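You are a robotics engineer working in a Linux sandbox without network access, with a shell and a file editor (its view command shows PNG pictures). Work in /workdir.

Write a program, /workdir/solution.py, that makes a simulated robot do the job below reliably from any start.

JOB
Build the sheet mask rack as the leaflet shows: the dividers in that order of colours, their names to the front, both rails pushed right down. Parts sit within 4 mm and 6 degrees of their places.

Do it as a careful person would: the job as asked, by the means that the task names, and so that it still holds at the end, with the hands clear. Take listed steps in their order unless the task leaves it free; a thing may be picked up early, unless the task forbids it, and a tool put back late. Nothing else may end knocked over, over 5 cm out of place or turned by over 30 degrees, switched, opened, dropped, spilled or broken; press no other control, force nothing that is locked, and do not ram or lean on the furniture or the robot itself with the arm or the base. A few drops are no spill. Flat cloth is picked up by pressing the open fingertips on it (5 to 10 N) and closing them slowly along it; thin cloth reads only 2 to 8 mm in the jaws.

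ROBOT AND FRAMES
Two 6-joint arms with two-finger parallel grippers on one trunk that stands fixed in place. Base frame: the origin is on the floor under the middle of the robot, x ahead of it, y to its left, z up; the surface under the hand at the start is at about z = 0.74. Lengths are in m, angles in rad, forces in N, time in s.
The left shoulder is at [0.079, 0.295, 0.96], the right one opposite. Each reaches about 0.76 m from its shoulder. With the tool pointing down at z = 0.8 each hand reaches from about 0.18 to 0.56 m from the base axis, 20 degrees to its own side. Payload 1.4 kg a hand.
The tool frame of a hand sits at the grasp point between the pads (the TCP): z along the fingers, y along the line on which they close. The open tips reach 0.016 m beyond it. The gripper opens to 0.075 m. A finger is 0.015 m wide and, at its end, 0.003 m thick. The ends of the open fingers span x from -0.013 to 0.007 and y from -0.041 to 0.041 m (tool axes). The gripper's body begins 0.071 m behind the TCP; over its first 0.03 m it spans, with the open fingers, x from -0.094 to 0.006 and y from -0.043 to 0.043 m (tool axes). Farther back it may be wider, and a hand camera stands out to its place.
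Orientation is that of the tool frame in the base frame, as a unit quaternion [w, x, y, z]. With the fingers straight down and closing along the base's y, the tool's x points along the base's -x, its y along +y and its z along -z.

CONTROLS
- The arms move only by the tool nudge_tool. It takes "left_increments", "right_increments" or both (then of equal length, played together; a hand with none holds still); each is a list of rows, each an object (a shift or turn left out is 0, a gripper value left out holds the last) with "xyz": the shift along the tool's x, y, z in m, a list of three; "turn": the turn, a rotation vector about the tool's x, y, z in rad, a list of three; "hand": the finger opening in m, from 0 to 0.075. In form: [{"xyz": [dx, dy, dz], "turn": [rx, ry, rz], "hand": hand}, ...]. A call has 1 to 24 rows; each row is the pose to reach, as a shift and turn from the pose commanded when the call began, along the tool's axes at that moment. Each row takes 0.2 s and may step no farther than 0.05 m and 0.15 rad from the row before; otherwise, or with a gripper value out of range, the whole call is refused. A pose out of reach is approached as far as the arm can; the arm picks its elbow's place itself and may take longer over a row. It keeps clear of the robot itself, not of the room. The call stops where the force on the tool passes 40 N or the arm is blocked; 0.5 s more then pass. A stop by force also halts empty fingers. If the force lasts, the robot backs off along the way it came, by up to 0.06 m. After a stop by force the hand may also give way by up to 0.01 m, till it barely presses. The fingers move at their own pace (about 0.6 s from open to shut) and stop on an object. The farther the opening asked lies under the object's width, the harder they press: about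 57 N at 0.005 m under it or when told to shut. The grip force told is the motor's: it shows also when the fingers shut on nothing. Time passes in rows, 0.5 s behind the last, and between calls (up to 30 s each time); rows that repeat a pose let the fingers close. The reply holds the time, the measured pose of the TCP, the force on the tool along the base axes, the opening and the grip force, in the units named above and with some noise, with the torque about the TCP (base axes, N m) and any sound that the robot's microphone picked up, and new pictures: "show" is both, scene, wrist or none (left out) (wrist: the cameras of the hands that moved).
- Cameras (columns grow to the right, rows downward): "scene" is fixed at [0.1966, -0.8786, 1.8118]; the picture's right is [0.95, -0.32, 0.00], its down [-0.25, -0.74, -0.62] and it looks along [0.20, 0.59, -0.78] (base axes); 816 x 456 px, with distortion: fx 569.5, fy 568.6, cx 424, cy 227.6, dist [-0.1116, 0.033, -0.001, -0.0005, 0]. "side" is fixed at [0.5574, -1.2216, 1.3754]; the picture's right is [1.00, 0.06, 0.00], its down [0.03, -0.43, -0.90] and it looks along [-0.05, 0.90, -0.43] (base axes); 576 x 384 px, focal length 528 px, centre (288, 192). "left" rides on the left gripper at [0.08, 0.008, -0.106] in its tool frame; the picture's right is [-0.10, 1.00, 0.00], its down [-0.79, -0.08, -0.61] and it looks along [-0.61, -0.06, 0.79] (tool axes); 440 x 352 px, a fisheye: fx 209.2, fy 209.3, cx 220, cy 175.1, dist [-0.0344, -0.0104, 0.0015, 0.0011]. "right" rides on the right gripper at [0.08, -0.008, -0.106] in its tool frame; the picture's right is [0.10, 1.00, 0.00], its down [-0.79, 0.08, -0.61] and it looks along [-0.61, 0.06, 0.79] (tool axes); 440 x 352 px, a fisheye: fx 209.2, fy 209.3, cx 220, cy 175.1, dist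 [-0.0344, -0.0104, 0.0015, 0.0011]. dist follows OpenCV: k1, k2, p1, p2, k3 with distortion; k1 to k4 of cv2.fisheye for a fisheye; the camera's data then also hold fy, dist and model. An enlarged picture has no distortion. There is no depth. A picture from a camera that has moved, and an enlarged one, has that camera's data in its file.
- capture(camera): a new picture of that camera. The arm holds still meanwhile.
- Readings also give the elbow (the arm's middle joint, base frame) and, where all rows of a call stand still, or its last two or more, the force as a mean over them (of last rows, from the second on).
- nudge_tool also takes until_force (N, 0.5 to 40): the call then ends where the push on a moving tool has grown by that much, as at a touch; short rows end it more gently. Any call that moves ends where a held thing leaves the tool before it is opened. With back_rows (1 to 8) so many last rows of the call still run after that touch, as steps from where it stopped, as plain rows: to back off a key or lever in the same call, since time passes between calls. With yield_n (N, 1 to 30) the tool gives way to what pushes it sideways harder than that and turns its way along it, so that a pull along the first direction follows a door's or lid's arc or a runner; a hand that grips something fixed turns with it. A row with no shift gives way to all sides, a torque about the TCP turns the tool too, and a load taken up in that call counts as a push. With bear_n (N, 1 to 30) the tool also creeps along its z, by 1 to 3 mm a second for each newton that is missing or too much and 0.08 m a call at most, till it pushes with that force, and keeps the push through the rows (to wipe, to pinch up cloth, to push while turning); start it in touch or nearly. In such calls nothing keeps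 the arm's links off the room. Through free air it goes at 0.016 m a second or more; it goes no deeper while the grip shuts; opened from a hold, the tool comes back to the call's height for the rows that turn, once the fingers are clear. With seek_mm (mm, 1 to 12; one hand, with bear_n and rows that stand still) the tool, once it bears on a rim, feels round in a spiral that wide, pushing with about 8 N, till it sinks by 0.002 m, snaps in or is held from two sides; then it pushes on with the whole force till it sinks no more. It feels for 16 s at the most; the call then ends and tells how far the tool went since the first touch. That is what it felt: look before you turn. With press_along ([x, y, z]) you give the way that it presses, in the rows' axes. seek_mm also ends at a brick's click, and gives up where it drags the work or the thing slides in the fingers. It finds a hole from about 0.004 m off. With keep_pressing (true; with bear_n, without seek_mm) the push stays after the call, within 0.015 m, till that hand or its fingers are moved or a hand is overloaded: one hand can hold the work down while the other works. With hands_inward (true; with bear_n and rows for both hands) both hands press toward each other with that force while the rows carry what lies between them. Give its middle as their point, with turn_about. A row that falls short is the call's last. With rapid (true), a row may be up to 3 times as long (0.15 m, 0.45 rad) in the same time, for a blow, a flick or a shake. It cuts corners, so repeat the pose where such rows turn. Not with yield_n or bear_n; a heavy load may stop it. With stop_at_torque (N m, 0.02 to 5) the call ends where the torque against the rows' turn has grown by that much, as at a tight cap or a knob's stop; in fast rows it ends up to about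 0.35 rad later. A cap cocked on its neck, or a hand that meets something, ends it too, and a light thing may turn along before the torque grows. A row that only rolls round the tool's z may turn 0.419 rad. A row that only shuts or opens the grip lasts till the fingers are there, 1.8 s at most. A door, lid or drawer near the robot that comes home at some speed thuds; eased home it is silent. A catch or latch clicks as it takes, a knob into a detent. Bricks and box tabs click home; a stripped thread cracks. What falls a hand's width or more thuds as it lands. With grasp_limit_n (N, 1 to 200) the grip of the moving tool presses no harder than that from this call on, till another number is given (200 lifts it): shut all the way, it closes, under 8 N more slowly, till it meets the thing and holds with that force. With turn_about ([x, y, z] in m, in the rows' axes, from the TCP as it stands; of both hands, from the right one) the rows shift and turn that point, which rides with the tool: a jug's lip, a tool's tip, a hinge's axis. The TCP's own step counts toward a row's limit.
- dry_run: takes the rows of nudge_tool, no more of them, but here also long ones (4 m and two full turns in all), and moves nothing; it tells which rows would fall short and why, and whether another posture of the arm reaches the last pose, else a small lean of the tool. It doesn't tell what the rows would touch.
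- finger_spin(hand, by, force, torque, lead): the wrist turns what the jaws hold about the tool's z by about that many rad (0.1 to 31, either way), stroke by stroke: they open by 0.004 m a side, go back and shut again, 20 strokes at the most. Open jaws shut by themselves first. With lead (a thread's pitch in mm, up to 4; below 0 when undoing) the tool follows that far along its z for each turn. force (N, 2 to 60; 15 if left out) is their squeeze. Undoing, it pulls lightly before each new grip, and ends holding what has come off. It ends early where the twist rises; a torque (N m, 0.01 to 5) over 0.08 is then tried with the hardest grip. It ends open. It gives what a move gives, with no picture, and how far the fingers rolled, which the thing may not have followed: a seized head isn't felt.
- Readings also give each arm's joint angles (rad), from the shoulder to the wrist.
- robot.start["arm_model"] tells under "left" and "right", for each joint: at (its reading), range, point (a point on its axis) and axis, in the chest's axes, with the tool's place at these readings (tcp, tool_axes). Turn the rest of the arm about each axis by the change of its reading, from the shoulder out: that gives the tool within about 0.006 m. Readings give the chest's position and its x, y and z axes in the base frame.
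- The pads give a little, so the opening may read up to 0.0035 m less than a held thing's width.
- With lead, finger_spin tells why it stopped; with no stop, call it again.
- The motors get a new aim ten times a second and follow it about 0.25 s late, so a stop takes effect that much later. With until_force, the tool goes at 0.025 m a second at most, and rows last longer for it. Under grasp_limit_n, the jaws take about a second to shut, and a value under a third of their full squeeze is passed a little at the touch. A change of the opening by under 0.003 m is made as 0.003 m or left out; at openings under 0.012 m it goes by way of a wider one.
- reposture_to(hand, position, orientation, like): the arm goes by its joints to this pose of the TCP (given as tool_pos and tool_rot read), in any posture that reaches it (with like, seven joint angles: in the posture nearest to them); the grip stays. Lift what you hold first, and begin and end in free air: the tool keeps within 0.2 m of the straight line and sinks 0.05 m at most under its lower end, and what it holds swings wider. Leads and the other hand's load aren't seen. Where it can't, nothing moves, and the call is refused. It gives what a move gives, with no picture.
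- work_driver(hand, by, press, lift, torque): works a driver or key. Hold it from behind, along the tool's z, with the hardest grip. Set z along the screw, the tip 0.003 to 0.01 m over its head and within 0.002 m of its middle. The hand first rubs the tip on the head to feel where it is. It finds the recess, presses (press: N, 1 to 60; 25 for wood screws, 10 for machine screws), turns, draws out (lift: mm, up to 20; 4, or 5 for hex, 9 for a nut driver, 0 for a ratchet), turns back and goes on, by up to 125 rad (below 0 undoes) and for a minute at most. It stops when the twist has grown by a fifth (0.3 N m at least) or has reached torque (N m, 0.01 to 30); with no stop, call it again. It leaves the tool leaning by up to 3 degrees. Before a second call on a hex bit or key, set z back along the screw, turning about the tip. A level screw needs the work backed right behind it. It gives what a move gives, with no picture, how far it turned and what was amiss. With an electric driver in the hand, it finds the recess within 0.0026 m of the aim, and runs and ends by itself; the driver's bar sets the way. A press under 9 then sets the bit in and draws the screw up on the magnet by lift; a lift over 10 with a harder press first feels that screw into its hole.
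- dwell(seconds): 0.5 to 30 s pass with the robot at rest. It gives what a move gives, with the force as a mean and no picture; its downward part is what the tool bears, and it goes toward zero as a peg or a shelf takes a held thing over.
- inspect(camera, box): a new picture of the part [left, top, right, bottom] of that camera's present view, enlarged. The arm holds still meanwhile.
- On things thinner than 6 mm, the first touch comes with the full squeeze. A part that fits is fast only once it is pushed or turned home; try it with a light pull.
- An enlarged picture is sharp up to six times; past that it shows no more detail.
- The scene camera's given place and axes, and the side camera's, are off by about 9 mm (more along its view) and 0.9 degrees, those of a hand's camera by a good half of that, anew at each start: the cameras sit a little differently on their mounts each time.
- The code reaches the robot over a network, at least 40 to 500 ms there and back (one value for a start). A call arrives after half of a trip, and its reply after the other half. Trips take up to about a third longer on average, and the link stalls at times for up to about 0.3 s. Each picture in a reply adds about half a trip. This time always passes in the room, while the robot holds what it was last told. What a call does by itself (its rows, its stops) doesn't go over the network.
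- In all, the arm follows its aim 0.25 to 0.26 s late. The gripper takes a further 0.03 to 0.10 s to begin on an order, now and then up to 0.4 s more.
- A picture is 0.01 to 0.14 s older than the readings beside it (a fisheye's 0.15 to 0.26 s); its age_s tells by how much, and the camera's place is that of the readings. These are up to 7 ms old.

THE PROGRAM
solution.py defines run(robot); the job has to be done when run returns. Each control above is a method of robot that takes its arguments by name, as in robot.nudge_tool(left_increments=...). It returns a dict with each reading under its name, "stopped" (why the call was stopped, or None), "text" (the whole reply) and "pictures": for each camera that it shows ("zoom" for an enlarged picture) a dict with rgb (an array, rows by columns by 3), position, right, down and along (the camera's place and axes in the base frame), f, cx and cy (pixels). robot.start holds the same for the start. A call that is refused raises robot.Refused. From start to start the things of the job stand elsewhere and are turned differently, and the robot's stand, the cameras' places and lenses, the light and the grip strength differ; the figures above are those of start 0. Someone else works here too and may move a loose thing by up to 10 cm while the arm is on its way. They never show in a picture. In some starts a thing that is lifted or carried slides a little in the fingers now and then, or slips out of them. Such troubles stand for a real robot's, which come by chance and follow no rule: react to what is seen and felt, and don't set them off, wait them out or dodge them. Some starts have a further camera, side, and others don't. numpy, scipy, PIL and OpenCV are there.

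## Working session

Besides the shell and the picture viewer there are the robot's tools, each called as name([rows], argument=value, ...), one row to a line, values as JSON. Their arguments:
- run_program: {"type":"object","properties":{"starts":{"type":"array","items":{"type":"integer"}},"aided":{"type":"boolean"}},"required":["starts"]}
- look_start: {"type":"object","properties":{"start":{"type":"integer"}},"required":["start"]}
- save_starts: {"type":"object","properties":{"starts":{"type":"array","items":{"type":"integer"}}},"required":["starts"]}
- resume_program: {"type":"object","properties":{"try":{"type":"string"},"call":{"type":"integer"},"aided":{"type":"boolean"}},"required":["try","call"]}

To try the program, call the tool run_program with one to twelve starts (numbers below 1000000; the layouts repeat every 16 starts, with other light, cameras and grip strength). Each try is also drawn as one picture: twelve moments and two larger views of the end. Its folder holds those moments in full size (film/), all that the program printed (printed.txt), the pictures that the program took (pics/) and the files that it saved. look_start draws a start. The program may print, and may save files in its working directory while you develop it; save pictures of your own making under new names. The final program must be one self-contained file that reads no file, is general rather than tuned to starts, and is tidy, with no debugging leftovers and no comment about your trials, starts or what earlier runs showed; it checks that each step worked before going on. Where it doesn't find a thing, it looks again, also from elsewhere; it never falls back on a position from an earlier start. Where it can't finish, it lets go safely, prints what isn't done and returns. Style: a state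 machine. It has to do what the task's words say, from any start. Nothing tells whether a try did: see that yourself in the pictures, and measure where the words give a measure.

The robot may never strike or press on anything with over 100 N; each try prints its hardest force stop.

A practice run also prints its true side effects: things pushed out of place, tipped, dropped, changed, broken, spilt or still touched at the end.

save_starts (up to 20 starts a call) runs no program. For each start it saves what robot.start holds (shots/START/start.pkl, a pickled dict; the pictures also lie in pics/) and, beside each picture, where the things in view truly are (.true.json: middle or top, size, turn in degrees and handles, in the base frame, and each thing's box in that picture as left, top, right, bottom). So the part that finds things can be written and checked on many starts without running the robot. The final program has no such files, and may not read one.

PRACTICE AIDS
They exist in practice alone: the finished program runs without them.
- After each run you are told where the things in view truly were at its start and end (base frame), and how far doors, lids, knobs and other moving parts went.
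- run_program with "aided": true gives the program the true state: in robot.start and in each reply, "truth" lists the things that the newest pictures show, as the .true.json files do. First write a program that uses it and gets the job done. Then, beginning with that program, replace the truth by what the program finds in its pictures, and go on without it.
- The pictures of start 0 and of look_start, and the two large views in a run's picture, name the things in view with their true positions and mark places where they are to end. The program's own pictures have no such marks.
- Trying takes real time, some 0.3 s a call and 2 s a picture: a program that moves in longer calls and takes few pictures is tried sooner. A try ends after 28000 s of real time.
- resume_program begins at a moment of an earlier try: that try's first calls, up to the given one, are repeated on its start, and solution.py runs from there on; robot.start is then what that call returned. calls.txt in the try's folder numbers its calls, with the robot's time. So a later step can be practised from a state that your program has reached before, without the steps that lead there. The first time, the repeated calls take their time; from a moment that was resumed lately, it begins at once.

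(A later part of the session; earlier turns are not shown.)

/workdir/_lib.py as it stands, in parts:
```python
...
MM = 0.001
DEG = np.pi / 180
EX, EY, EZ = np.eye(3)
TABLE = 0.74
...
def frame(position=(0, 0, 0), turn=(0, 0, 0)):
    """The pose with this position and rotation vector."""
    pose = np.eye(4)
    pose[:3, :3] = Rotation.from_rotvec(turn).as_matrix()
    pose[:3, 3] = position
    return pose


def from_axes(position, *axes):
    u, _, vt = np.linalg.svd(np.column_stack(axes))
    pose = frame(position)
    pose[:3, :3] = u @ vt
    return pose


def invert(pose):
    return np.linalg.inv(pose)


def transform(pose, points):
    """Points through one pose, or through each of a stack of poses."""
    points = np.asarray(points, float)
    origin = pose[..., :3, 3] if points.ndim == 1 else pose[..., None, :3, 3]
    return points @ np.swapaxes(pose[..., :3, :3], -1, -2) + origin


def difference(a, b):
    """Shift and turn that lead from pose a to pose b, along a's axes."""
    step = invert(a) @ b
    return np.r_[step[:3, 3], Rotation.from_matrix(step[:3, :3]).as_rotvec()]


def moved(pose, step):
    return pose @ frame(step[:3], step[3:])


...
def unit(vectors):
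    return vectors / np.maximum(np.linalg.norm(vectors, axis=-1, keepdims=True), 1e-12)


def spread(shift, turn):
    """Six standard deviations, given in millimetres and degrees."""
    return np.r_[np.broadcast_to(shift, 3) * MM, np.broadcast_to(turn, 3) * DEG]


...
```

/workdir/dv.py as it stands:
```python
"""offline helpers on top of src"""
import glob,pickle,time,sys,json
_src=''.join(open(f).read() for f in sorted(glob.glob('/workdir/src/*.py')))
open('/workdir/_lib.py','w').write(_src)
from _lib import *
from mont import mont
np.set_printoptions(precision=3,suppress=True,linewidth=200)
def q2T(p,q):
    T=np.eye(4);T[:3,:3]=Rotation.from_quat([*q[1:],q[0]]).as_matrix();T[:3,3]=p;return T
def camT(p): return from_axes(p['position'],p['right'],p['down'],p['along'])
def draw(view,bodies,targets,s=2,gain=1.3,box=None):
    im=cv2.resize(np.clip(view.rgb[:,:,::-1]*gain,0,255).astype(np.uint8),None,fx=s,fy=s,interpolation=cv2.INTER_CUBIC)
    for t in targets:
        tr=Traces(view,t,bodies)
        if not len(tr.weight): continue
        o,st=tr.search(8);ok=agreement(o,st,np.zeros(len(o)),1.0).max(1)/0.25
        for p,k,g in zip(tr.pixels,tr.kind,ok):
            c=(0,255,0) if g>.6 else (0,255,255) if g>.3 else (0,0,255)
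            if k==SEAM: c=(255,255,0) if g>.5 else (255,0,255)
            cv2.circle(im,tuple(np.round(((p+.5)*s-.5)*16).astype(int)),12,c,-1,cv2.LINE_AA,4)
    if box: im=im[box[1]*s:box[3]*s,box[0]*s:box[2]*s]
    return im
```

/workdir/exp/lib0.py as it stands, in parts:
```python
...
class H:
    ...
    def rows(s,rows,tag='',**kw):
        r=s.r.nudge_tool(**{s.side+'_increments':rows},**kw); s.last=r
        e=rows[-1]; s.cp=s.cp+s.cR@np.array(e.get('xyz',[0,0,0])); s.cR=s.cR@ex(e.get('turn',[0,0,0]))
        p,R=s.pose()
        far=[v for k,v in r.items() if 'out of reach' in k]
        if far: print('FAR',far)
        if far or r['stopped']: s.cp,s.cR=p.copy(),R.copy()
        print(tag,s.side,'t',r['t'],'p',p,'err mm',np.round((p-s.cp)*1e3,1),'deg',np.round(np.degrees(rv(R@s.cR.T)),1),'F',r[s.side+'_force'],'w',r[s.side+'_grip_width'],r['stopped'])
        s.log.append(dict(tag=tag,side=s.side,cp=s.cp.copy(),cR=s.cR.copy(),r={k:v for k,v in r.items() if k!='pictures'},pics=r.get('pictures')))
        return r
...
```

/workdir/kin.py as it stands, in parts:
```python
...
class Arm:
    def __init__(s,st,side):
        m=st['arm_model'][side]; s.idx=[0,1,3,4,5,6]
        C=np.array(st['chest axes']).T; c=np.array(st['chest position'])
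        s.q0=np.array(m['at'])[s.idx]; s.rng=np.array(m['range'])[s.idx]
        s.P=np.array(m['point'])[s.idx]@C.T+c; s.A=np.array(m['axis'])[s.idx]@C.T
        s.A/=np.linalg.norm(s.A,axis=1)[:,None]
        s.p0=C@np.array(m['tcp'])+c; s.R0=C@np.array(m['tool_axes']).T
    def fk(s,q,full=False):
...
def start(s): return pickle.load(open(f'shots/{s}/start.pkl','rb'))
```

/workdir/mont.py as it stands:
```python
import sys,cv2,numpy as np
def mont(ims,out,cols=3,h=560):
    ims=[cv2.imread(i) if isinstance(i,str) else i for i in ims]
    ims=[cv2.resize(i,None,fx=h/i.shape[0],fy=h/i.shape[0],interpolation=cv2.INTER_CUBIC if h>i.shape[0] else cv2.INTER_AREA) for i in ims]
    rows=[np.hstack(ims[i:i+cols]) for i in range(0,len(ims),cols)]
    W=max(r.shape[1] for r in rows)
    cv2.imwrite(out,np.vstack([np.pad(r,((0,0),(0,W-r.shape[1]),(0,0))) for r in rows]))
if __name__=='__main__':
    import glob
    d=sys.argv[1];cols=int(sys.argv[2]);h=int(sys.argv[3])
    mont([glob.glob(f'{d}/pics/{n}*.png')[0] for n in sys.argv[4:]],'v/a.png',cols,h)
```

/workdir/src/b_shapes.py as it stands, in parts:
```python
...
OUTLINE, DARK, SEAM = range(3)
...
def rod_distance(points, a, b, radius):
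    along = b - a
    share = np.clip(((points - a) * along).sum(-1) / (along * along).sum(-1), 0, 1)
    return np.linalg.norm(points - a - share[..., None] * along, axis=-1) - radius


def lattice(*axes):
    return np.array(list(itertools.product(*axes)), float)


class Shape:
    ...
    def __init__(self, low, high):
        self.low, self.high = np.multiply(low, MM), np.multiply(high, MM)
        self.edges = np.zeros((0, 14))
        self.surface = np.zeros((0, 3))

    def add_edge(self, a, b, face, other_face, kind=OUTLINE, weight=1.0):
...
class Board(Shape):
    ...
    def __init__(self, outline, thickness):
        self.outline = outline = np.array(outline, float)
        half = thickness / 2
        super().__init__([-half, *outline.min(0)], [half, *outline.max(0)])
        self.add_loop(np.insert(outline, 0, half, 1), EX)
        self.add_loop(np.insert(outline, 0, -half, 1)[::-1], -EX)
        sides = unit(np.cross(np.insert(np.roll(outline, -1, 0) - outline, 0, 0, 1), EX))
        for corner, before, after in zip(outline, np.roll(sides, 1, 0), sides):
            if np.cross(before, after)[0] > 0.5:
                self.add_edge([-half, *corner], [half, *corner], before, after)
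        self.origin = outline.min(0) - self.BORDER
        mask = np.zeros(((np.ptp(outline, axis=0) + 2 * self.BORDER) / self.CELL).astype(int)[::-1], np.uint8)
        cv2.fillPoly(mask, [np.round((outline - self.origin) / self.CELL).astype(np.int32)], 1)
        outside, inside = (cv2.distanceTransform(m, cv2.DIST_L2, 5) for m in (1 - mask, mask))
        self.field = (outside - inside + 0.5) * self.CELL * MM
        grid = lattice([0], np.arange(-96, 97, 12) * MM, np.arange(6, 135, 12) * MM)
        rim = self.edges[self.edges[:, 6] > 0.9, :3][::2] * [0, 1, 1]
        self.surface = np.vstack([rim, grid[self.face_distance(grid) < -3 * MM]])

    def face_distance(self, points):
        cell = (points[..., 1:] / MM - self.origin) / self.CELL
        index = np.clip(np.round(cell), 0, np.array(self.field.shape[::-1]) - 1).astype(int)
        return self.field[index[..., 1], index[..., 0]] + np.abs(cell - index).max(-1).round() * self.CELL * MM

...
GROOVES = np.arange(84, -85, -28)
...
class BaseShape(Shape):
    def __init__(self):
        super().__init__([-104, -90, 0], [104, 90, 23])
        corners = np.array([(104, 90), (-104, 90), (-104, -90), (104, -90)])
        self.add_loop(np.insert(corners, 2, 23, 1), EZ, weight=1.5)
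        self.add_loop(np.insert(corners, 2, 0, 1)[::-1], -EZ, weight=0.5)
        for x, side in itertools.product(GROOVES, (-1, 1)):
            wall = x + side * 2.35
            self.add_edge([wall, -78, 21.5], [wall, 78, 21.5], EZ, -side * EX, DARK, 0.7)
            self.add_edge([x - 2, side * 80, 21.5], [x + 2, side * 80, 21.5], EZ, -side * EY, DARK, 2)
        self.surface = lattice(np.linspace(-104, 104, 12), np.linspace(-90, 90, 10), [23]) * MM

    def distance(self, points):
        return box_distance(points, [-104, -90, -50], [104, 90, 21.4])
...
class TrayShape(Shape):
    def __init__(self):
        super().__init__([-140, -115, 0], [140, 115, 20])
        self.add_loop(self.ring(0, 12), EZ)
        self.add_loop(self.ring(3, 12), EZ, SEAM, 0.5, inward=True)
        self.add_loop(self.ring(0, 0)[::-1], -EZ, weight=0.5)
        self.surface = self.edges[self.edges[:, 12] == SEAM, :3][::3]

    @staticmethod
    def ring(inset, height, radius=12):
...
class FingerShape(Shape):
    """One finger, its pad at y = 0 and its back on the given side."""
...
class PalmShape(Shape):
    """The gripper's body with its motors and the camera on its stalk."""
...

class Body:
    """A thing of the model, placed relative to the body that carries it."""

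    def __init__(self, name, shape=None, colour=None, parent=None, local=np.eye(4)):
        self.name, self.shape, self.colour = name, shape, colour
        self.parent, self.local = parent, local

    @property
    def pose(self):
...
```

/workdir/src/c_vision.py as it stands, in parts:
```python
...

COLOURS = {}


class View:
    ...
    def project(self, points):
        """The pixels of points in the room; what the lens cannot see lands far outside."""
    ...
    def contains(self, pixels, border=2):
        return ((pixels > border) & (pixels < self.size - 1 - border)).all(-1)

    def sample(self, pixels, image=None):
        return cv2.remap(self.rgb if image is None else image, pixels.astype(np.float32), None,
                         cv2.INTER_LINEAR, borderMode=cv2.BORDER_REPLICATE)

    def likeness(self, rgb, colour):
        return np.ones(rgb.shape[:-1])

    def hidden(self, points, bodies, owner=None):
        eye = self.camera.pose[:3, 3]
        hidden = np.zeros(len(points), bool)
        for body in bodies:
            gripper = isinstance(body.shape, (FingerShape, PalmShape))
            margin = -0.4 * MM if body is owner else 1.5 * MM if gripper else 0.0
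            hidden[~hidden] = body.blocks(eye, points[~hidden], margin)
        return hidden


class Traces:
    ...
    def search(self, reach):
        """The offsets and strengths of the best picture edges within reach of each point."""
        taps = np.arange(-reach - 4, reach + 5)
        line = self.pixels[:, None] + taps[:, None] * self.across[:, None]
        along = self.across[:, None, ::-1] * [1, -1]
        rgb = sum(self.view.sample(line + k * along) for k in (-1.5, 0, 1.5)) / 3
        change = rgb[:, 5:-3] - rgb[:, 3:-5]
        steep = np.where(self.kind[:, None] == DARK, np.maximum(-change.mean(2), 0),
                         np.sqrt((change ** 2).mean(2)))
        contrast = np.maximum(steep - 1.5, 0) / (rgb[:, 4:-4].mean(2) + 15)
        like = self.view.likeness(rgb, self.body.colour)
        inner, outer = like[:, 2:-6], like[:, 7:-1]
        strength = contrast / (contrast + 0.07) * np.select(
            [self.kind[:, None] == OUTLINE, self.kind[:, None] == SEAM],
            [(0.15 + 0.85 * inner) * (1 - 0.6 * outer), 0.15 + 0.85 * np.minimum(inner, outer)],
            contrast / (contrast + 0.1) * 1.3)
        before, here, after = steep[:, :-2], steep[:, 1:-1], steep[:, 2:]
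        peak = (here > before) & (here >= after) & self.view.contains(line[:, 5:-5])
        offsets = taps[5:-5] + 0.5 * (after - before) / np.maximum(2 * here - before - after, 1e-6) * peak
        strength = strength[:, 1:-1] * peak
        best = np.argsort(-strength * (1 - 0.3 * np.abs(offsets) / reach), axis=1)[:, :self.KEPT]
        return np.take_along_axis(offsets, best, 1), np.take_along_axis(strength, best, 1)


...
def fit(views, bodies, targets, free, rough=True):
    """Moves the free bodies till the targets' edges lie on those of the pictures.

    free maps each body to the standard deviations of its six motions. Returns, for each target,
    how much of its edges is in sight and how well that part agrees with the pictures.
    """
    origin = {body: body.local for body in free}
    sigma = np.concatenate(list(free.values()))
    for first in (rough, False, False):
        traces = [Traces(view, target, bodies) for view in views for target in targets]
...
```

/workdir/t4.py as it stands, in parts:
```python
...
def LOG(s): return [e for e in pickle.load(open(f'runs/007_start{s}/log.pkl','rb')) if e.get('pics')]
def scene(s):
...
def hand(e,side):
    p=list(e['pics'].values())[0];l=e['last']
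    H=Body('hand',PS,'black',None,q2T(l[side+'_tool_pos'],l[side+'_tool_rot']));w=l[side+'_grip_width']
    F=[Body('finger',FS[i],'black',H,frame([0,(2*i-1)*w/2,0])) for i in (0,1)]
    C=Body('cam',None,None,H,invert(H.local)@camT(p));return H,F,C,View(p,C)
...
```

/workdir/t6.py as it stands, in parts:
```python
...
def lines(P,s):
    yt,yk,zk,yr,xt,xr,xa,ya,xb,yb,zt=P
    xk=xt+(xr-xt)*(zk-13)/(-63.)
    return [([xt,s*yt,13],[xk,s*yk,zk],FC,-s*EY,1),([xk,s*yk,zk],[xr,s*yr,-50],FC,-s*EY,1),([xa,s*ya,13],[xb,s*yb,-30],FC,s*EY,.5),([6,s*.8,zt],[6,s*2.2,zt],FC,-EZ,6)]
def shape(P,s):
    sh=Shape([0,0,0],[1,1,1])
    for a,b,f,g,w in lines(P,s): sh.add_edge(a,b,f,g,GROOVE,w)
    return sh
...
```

View /workdir/v/a.png

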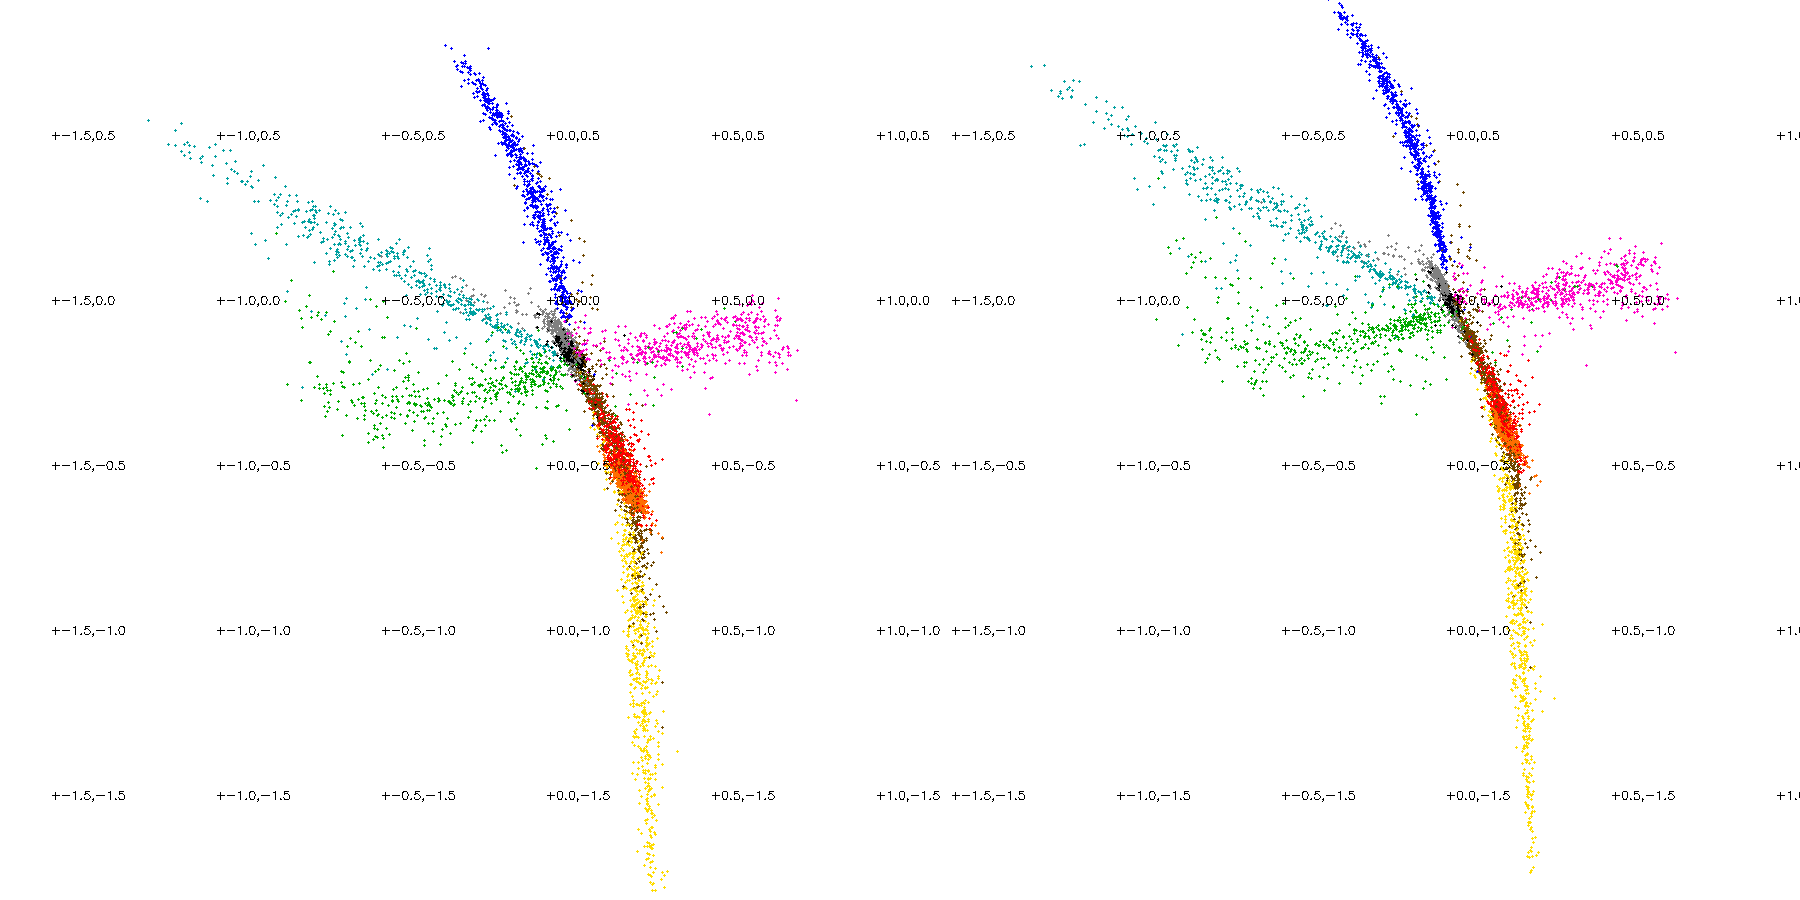

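```bash
cd /workdir
python3 - <<'E'
s=open('src/c_vision.py').read()
s=s.replace("COLOURS = {}\n",'''# The stretch of log chroma (red over green, blue over both) that each colour covers from its
# palest to its fullest, and the darkest and brightest it gets.
COLOURS = {
    "white": ((0.02, -0.05), (0.07, -0.17), 45, 255),
    "grey": ((0.03, -0.10), (0.08, -0.20), 45, 255),
    "wood": ((0.17, -0.38), (0.30, -0.75), 25, 255),
    "olive": ((0.12, -0.28), (0.28, -0.85), 0, 95),
    "honey": ((0.18, -0.65), (0.30, -1.90), 15, 255),
    "pomegranate": ((0.24, -0.14), (0.90, -0.08), 15, 255),
    "aloe": ((-0.12, -0.22), (-1.10, -0.32), 10, 255),
    "cucumber": ((-0.14, -0.10), (-1.50, 0.58), 10, 255),
    "blueberry": ((0.00, 0.05), (-0.35, 0.85), 10, 255),
}


def likeness(rgb, colour):
    """From 0 to 1: how much each pixel is of that colour."""
    if colour is None:
        return np.ones(rgb.shape[:-1])
    pale, full, darkest, brightest = COLOURS[colour]
    red, green, blue = np.moveaxis(np.log(rgb + 6), -1, 0)
    chroma = np.stack([red - green, blue - (red + green) / 2], -1)
    miss = rod_distance(chroma, np.array(pale), np.array(full), 0)
    tolerance = 0.07 + 0.12 * np.linalg.norm(chroma - COLOURS["white"][1], axis=-1)
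    light = rgb.mean(-1)
    outside = np.maximum(np.maximum(darkest - light, light - brightest), 0)
    return np.exp(-(miss / tolerance) ** 2 - (outside / 20) ** 2)
''')
s=s.replace('''    def likeness(self, rgb, colour):
        return np.ones(rgb.shape[:-1])

''','')
s=s.replace("like = self.view.likeness(rgb, self.body.colour)","like = likeness(rgb, self.body.colour)")
s=s.replace("[(0.15 + 0.85 * inner) * (1 - 0.6 * outer), 0.15 + 0.85 * np.minimum(inner, outer)]","[(0.45 + 0.55 * inner) * (1 - 0.4 * outer), 0.45 + 0.55 * np.minimum(inner, outer)]")
s+='''

def sweep(view, body, bodies, plane, extent, turns, count=3):
    """The likeliest poses of a body that can slide and turn in the x-y plane of a pose.

    The picture is laid out on that plane and matched with the body's edges and colour there.
    """
    cell = 2 * MM
    into = invert(plane) @ body.pose
    edges = body.shape.edges
    points, steps = transform(into, edges[:, :3]), edges[:, 3:6] @ into[:3, :3].T
    flat = (np.abs(points[:, 2]) < 2.5 * MM) & (np.abs(steps[:, 2]) < 1 * MM)
    points, steps = points[flat, :2], steps[flat, :2]
    inside = transform(into, body.shape.face)[:, :2]
    half = int(np.linalg.norm(points, axis=1).max() / cell) + 3
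    axes = [np.arange(-int(e / cell) - half, int(e / cell) + half + 1) * cell for e in extent]
    grid = transform(plane, np.stack([*np.meshgrid(*axes), np.zeros((len(axes[1]), len(axes[0])))], -1).reshape(-1, 3))
    pixels = view.project(grid)
    seen = view.contains(pixels)
    seen[seen] = ~view.hidden(grid[seen], [other for other in bodies if isinstance(other.shape, GRIPPER)])
    seen = cv2.erode(seen.reshape(len(axes[1]), -1).astype(np.float32), np.ones((3, 3)))
    rgb = view.sample(pixels.reshape(*seen.shape, 2))
    dx, dy = (cv2.Sobel(rgb, -1, *order) / 4 / (rgb.mean(2, keepdims=True) + 15) for order in ((1, 0), (0, 1)))
    grain = ((dx + 1j * dy) ** 2).mean(2)
    grain /= np.abs(grain) + 0.08 ** 2
    maps = np.dstack([grain.real, grain.imag, likeness(rgb, body.colour) - 0.3]) * seen[..., None]
    maps = cv2.GaussianBlur(maps.astype(np.float32), (0, 0), 1.0)
    found = []
    for turn in turns:
        spin = frame(turn=EZ * turn)[:2, :2]
        model = -((steps @ spin.T) @ [1, 1j]) ** 2
        model /= np.abs(model) * len(model)
        template = np.zeros((2 * half + 1, 2 * half + 1, 3), np.float32)
        for channel, places, values in ((0, points, model.real), (1, points, model.imag), (2, inside, 0.5 / len(inside))):
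            columns, rows = (np.round(places @ spin.T / cell).astype(int) + half).T
            np.add.at(template, (rows, columns, channel), values)
        _, score, _, (column, row) = cv2.minMaxLoc(cv2.matchTemplate(maps, template, cv2.TM_CCORR))
        found.append((score, axes[0][column + half], axes[1][row + half], turn))
    best = []
    for _, *place in sorted(found, reverse=True):
        if all((np.abs(np.subtract(place, other)) > [12 * MM, 12 * MM, 7 * DEG]).any() for other in best):
            best.append(place)
    return [plane @ frame([x, y, 0], EZ * turn) @ into for x, y, turn in best[:count]]
'''
s=s.replace("gripper = isinstance(body.shape, (FingerShape, PalmShape))","gripper = isinstance(body.shape, GRIPPER)")
open('src/c_vision.py','w').write(s)
s=open('src/b_shapes.py').read()
s=s.replace('''        self.surface = np.zeros((0, 3))
''','''        self.surface = self.face = np.zeros((0, 3))
''')
s=s.replace('''        self.surface = np.vstack([rim, grid[self.face_distance(grid) < -3 * MM]])
''','''        self.face = grid[self.face_distance(grid) < -2 * MM]
        self.surface = np.vstack([rim, self.face])
''')
s=s.replace('''        self.surface = lattice(np.linspace(-104, 104, 12), np.linspace(-90, 90, 10), [23]) * MM
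''','''        self.surface = lattice(np.linspace(-104, 104, 12), np.linspace(-90, 90, 10), [23]) * MM
        self.face = lattice(GROOVES[1:] + 14, range(-70, 71, 20), [23]) * MM
''')
s=s.replace('''        self.surface = self.edges[self.edges[:, 12] == SEAM, :3][::3]
''','''        self.surface = self.edges[self.edges[:, 12] == SEAM, :3][::3]
        self.face = lattice(range(-125, 126, 25), [-100, -85, -55, 55, 85, 100], [4]) * MM
''')
s=s.replace('''class Body:''','''GRIPPER = (FingerShape, PalmShape)


class Body:''')
s=s.replace('''        self.parent, self.local = parent, local
''','''        self.parent, self.local = parent, local
''')
open('src/b_shapes.py','w').write(s)
E
cat > src/d_arm.py <<'E'


# -------------------------------------------------------------------------------------- arms

class Setback(Exception):
    """A step did not work out; the part at hand is begun anew."""


class Kinematics:
    """Closed-form kinematics of one arm, for stacks of poses and of joint angles."""

    def __init__(self, start, side):
        model, used = start["arm_model"][side], [0, 1, 3, 4, 5, 6]
        chest = from_axes(start["chest position"], *start["chest axes"])
        self.zero, self.limits = np.array(model["at"])[used], np.array(model["range"])[used]
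        self.points = transform(chest, np.array(model["point"])[used])
        self.axes = unit(np.array(model["axis"])[used] @ chest[:3, :3].T)
        self.tool = chest @ from_axes(model["tcp"], *model["tool_axes"])
        (tool,), (points,), (axes,) = self.forward(np.array([[0, 0, np.pi / 2, 0, np.pi / 2, 0]]))
        upper, fore = points[2] - points[1], points[3] - points[2]
        wrist = np.r_[points[4, :2], points[5, 2]]
        self.column = points[0, :2]
        self.shoulder = np.array([points[1, 0] - points[0, 0], points[1, 2]])
        self.lengths = np.hypot(*upper[::2]), np.hypot(*fore[::2]), wrist[0] - points[3, 0]
        self.slopes = np.arctan2(upper[2], upper[0]), np.arctan2(fore[2], fore[0])
        self.signs = np.sign([axes[0, 2], axes[4, 2], axes[5, 0]])
        self.wrist = transform(invert(tool), wrist)

    def forward(self, joints):
        """The tool's poses, and a point on each joint's axis with that axis."""
        pose, points, axes = np.tile(np.eye(4), (len(joints), 1, 1)), [], []
        for angles, point, axis in zip((joints - self.zero).T, self.points, self.axes):
            points.append(transform(pose, point))
            axes.append(pose[:, :3, :3] @ axis)
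            joint = np.tile(np.eye(4), (len(joints), 1, 1))
            joint[:, :3, :3] = Rotation.from_rotvec(angles[:, None] * axis).as_matrix()
            joint[:, :3, 3] = point - joint[:, :3, :3] @ point
            pose = pose @ joint
        return pose @ self.tool, np.stack(points, 1), np.stack(axes, 1)

    def inverse(self, poses):
        """Joint angles, and the reach that is left (below zero where a pose is out of reach)."""
        upper, fore, link = self.lengths
        wrist = transform(poses, self.wrist)
        dx, dy = (wrist[:, :2] - self.column).T
        swing = np.arctan2(dy, dx)
        cos, sin = np.cos(swing), np.sin(swing)
        x, z = poses[:, :3, 0], poses[:, :3, 2]
        pitch = np.arctan2(z[:, 2], z[:, 0] * cos + z[:, 1] * sin)
        pitch -= 2 * np.pi * (pitch > np.pi / 2)
        out = np.hypot(dx, dy) - link * np.cos(pitch) - self.shoulder[0]
        up = wrist[:, 2] - link * np.sin(pitch) - self.shoulder[1]
        span = np.hypot(out, up)
        bend = np.arccos(np.clip((span ** 2 - upper ** 2 - fore ** 2) / (2 * upper * fore), -1, 1))
        lift = self.slopes[0] - np.arctan2(up, out) - np.arctan2(fore * np.sin(bend), upper + fore * np.cos(bend))
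        elbow = bend - self.slopes[0] + self.slopes[1]
        sway = np.arcsin(np.clip(z[:, 1] * cos - z[:, 0] * sin, -1, 1))
        level = np.c_[np.sin(pitch) * cos, np.sin(pitch) * sin, -np.cos(pitch)]
        roll = np.arctan2((np.cross(level, x) * z).sum(1), (level * x).sum(1))
        joints = np.c_[self.signs[0] * swing, lift, np.pi / 2 + elbow, -pitch - lift - elbow,
                       np.pi / 2 + self.signs[1] * sway, self.signs[2] * roll]
        room = np.minimum(joints - self.limits[:, 0], self.limits[:, 1] - joints).min(1)
        return joints, np.minimum(upper + fore - span, 0.25 * (room - 0.03))


class Arm:
    """One arm with its hand in the model. Poses are true ones: the readings' error is learnt."""

    # Offsets of the joints, their sag, and the model's place against the robot's frame.
    ERROR_SIZES = np.r_[np.array([1.5, 2, 2, 2, 2, 2, 0, 2, 2, 8, 4, 0]) * DEG, spread([7, 7, 4], [0.4, 0.4, 1.5])]
    LOOK_NOISE = spread(2, 0.5)

    def __init__(self, robot, side):
        self.robot, self.side = robot, side
        self.sign = 1 if side == "left" else -1
        self.kinematics = Kinematics(robot.start, side)
        self.hand = Body(side + " hand", PalmShape())
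        self.fingers = [Body(side + " finger", FingerShape(s), parent=self.hand) for s in (-1, 1)]
        self.load = None
        self.lessons, self.last_look = [], None
        self.weights, self.cover = np.zeros(len(self.ERROR_SIZES)), np.eye(len(self.ERROR_SIZES))
        self.take_readings(robot.start)
        self.lens = robot.start["pictures"][side]
        mount = from_axes(*(self.lens[key] for key in ("position", "right", "down", "along")))
        self.camera = Body(side + " camera", parent=self.hand, local=invert(self.read) @ mount)

    @property
    def pose(self):
        return self.hand.local

    def take_readings(self, reply):
        w, *xyz = reply[self.side + "_tool_rot"]
        self.read = frame(reply[self.side + "_tool_pos"], Rotation.from_quat([*xyz, w]).as_rotvec())
        self.width, self.force = reply[self.side + "_grip_width"], np.array(reply[self.side + "_force"])
        self.hand.local = self.offset(self.read[None], self.error(self.read[None]))[0]
        for finger in self.fingers:
            finger.local = frame(EY * finger.shape.side * self.width / 2)

    @staticmethod
    def offset(poses, errors):
        result = poses.copy()
        result[:, :3, 3] += errors[:, :3]
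        result[:, :3, :3] = Rotation.from_rotvec(errors[:, 3:]).as_matrix() @ poses[:, :3, :3]
        return result

    def error_terms(self, poses):
        _, points, axes = self.kinematics.forward(self.kinematics.inverse(poses)[0])
        tip, mass = poses[:, None, :3, 3], transform(poses, [-0.044, 0, -0.12])[:, None]
        joints = np.concatenate([np.cross(axes, tip - points), axes], 2)
        sag = joints * (np.cross(mass - points, -EZ) * axes).sum(2)[..., None]
        place = np.tile(np.eye(6), (len(poses), 1, 1))
        place[:, 3:, :3] = np.cross(np.eye(3), tip - [0.45, -0.1, TABLE])
        return np.swapaxes(np.concatenate([joints, sag, place], 1), 1, 2) * self.ERROR_SIZES

    def nearness(self, poses):
        """From 1 at the pose of the last look to 0 far from it."""
        if self.last_look is None:
            return np.zeros(len(poses))
        gap = poses[:, :3] - self.last_look[0][:3]
        return np.exp(-(gap[:, :, 3] ** 2).sum(1) / 0.15 ** 2 - (gap[:, :, :3] ** 2).sum((1, 2)) / 0.7 ** 2)

    def error(self, poses):
        rest = 0 if self.last_look is None else self.nearness(poses)[:, None] * self.last_look[1]
        return self.error_terms(poses) @ self.weights + rest

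    def doubt(self):
        """How far the hand may be from where the model has it."""
        terms = self.error_terms(self.read[None])[0]
        variance = np.diag(terms @ self.cover @ terms.T) + 2 * self.LOOK_NOISE ** 2
        size = np.sqrt(variance.reshape(2, 3).mean(1)).repeat(3)
        return np.maximum(size * np.sqrt(1 - self.nearness(self.read[None])[0]), spread(1.5, 0.4))

    def learn(self):
        """Takes the hand's pose in the model, as a look has just found it, for the true one."""
        error = np.r_[self.pose[:3, 3] - self.read[:3, 3],
                      Rotation.from_matrix(self.pose[:3, :3] @ self.read[:3, :3].T).as_rotvec()]
        terms = self.error_terms(self.read[None])[0]
        if self.nearness(self.read[None])[0] > 0.9:
            self.lessons.pop()
        self.lessons.append(np.c_[terms, error] / self.LOOK_NOISE[:, None])
        table = np.vstack(self.lessons[-25:])
        self.cover = np.linalg.inv(table[:, :-1].T @ table[:, :-1] + np.eye(len(self.weights)))
        self.weights = self.cover @ table[:, :-1].T @ table[:, -1]
        self.last_look = self.read, error - terms @ self.weights

    def as_read(self, poses):
        """What the readings will say when the hand truly is at these poses."""
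        read = poses = np.array(poses)
        for _ in range(3):
            read = self.offset(poses, -self.error(read))
        return read

    def solve(self, poses):
        return self.kinematics.inverse(self.as_read(poses))

    def poses_at(self, joints):
        read = self.kinematics.forward(joints)[0]
        return self.offset(read, self.error(read))

    def rods(self, poses):
        """Ends and radii of the forearm and of the wrist's motors."""
        _, points, axes = self.kinematics.forward(self.kinematics.inverse(poses)[0])
        wrist = transform(poses, self.kinematics.wrist)
        return [(points[:, 2], points[:, 3], 0.038),
                (points[:, 3] - 0.015 * axes[:, 3], points[:, 3] + 0.015 * axes[:, 3], 0.038),
                (wrist - 0.012 * axes[:, 4], wrist + 0.064 * axes[:, 4], 0.036)]

    def run(self, rows, **options):
        reply = self.robot.nudge_tool(**{self.side + "_increments": rows}, **options)
        self.take_readings(reply)
        return reply

    def move(self, *poses, pace=25 * MM, **options):
        """Goes through the poses in straight lines. Returns why it was stopped, if it was."""
        path = [self.read]
        for goal in self.as_read(poses):
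            origin = path[-1]
            step = difference(origin, goal)
            count = max(1, int(np.ceil(max(np.linalg.norm(step[:3]) / pace, np.linalg.norm(step[3:]) / 0.11) - 0.05)))
            path += [moved(origin, step * (k + 1) / count) for k in range(count)]
        path = path[1:] + path[-1:]
        for first in range(0, len(path), 20):
            steps = [difference(self.read, pose) for pose in path[first:first + 20]]
            if np.linalg.norm(steps[0][:3]) > 0.048 or np.linalg.norm(steps[0][3:]) > 0.145:
                return "fell behind"
            reply = self.run([{"xyz": step[:3].tolist(), "turn": step[3:].tolist()} for step in steps], **options)
            if reply["stopped"]:
                return reply["stopped"]
        return None

    def grip(self, opening):
        self.run([{"hand": float(opening)}] * 3)
E
cat > t9.py <<'E'
from t4 import *
for s in (17,22,28,35,47,56):
    for e in LOG(s)[:2]:
        side=e['side'];B=scene(s);H,F,C,V=hand(e,side);H0=H.local;bodies=[H]+F
        for k,c,z in (('base',[.43,-.13],.023),(side,[.42,.17 if side=='left' else -.4],.012)):
            b=B[k];tr=b.local;b.local=frame([*c,TABLE]);t=time.time();H.local=H0
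            cands=sweep(V,b,bodies,frame([*c,TABLE+z]),(.2,.2),np.arange(-39,40,3)*DEG);t1=time.time()-t;o=[]
            for p in cands:
                b.local=p;H.local=H0;r=fit([V],bodies,[b],{H:spread(6,2),b:spread([5,5,0],[0,0,2])})[b]
                o.append('%s %.0f/%.2f'%(np.round((difference(tr,b.local)/spread(1,1))[[0,1,5]]).astype(int),*r))
            print(s,side,k,'%.1fs'%t1,' | '.join(o))
E
python3 t9.py
```

```text
17 right base 1.4s [-12  -3  -1] 213/0.91 | [-46   0   1] 216/0.79 | [-9 -3 -5] 211/0.93
17 right right 1.3s [ 76 -57  -3] 67/0.64 | [14  2  0] 56/0.71 | [ 177 -156   10] 50/0.25
17 left base 1.1s [-4 17  1] 156/0.97 | [-29  11  -3] 156/0.97 | [-23  13   4] 159/0.86
17 left left 1.5s [ 0 21  0] 78/0.84 | [-10  13   5] 79/0.84 | [12 16 -4] 78/0.92
22 right base 1.2s [ 4 10 -1] 174/0.92 | [-15   9   4] 176/0.91 | [-21  10  -4] 181/0.82
22 right right 1.2s [2 8 1] 81/0.85 | [-43   9   5] 84/0.62 | [48  5 -4] 72/0.70
22 left base 1.2s [  3 -25   4] 151/0.94 | [ 26 -18   8] 151/0.94 | [  8 -24   7] 148/0.94
22 left left 1.3s [  2 -16   2] 85/0.91 | [-44 -24   8] 91/0.66 | [ 7 -9  9] 85/0.89
28 right base 1.1s [ 0 -8  4] 204/0.97 | [-28 -10   7] 212/0.84 | [-26 -12   1] 210/0.84
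28 right right 1.6s [-26 -18   3] 79/0.68 | [70 -7  8] 64/0.62 | [ -4 -35 -10] 70/0.50
28 left base 1.1s [-1 10  0] 145/0.95 | [-27  13  -8] 150/0.84 | [ 2 13  3] 145/0.95
28 left left 1.3s [-6  7  1] 88/0.91 | [-16   8  -2] 88/0.90 | [-6  8  5] 88/0.91
35 right base 1.4s [-17  -8   3] 196/0.94 | [-23  -5   7] 196/0.94 | [-24  -3  -2] 191/0.94
35 right right 1.3s [ 0 -9  3] 89/0.90 | [  5 -14  -1] 89/0.91 | [-120  -26    9] 56/0.76
35 left base 1.1s [ 21 -26   2] 169/0.97 | [ 26 -35   5] 162/0.85 | [ 25 -32  -1] 169/0.88
35 left left 1.5s [ 22 -24   5] 86/0.84 | [-95 -28  -1] 57/0.75 | [ 28 -14   9] 86/0.86
47 right base 1.2s [ 10 -16  -2] 193/0.95 | [  7 -13   2] 196/0.95 | [ 12 -15  -7] 190/0.92
47 right right 1.3s [-45 -20  -2] 83/0.77 | [ -4 -24  -3] 77/0.85 | [ 38 -36  -7] 70/0.80
47 left base 1.2s [ 13 -24   4] 144/0.94 | [ -8 -20  -1] 150/0.91 | [ -7 -27   7] 145/0.79
47 left left 1.3s [ -5 -14   2] 87/0.89 | [-44 -22   0] 81/0.70 | [ -7 -14   7] 87/0.89
56 right base 1.1s [-1 18 -2] 163/0.91 | [ 3 17 -6] 163/0.90 | [-6 20  1] 165/0.91
56 right right 1.5s [ 3 14 -2] 88/0.85 | [-18  28   1] 89/0.71 | [19 36  6] 87/0.73
56 left base 1.3s [-1  1 -1] 160/0.97 | [-24  -4  -7] 162/0.88 | [-24  -6   4] 160/0.86
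56 left left 1.3s [-2  4  0] 84/0.84 | [-42   3  -4] 79/0.69 | [-40  12  -7] 81/0.67
```

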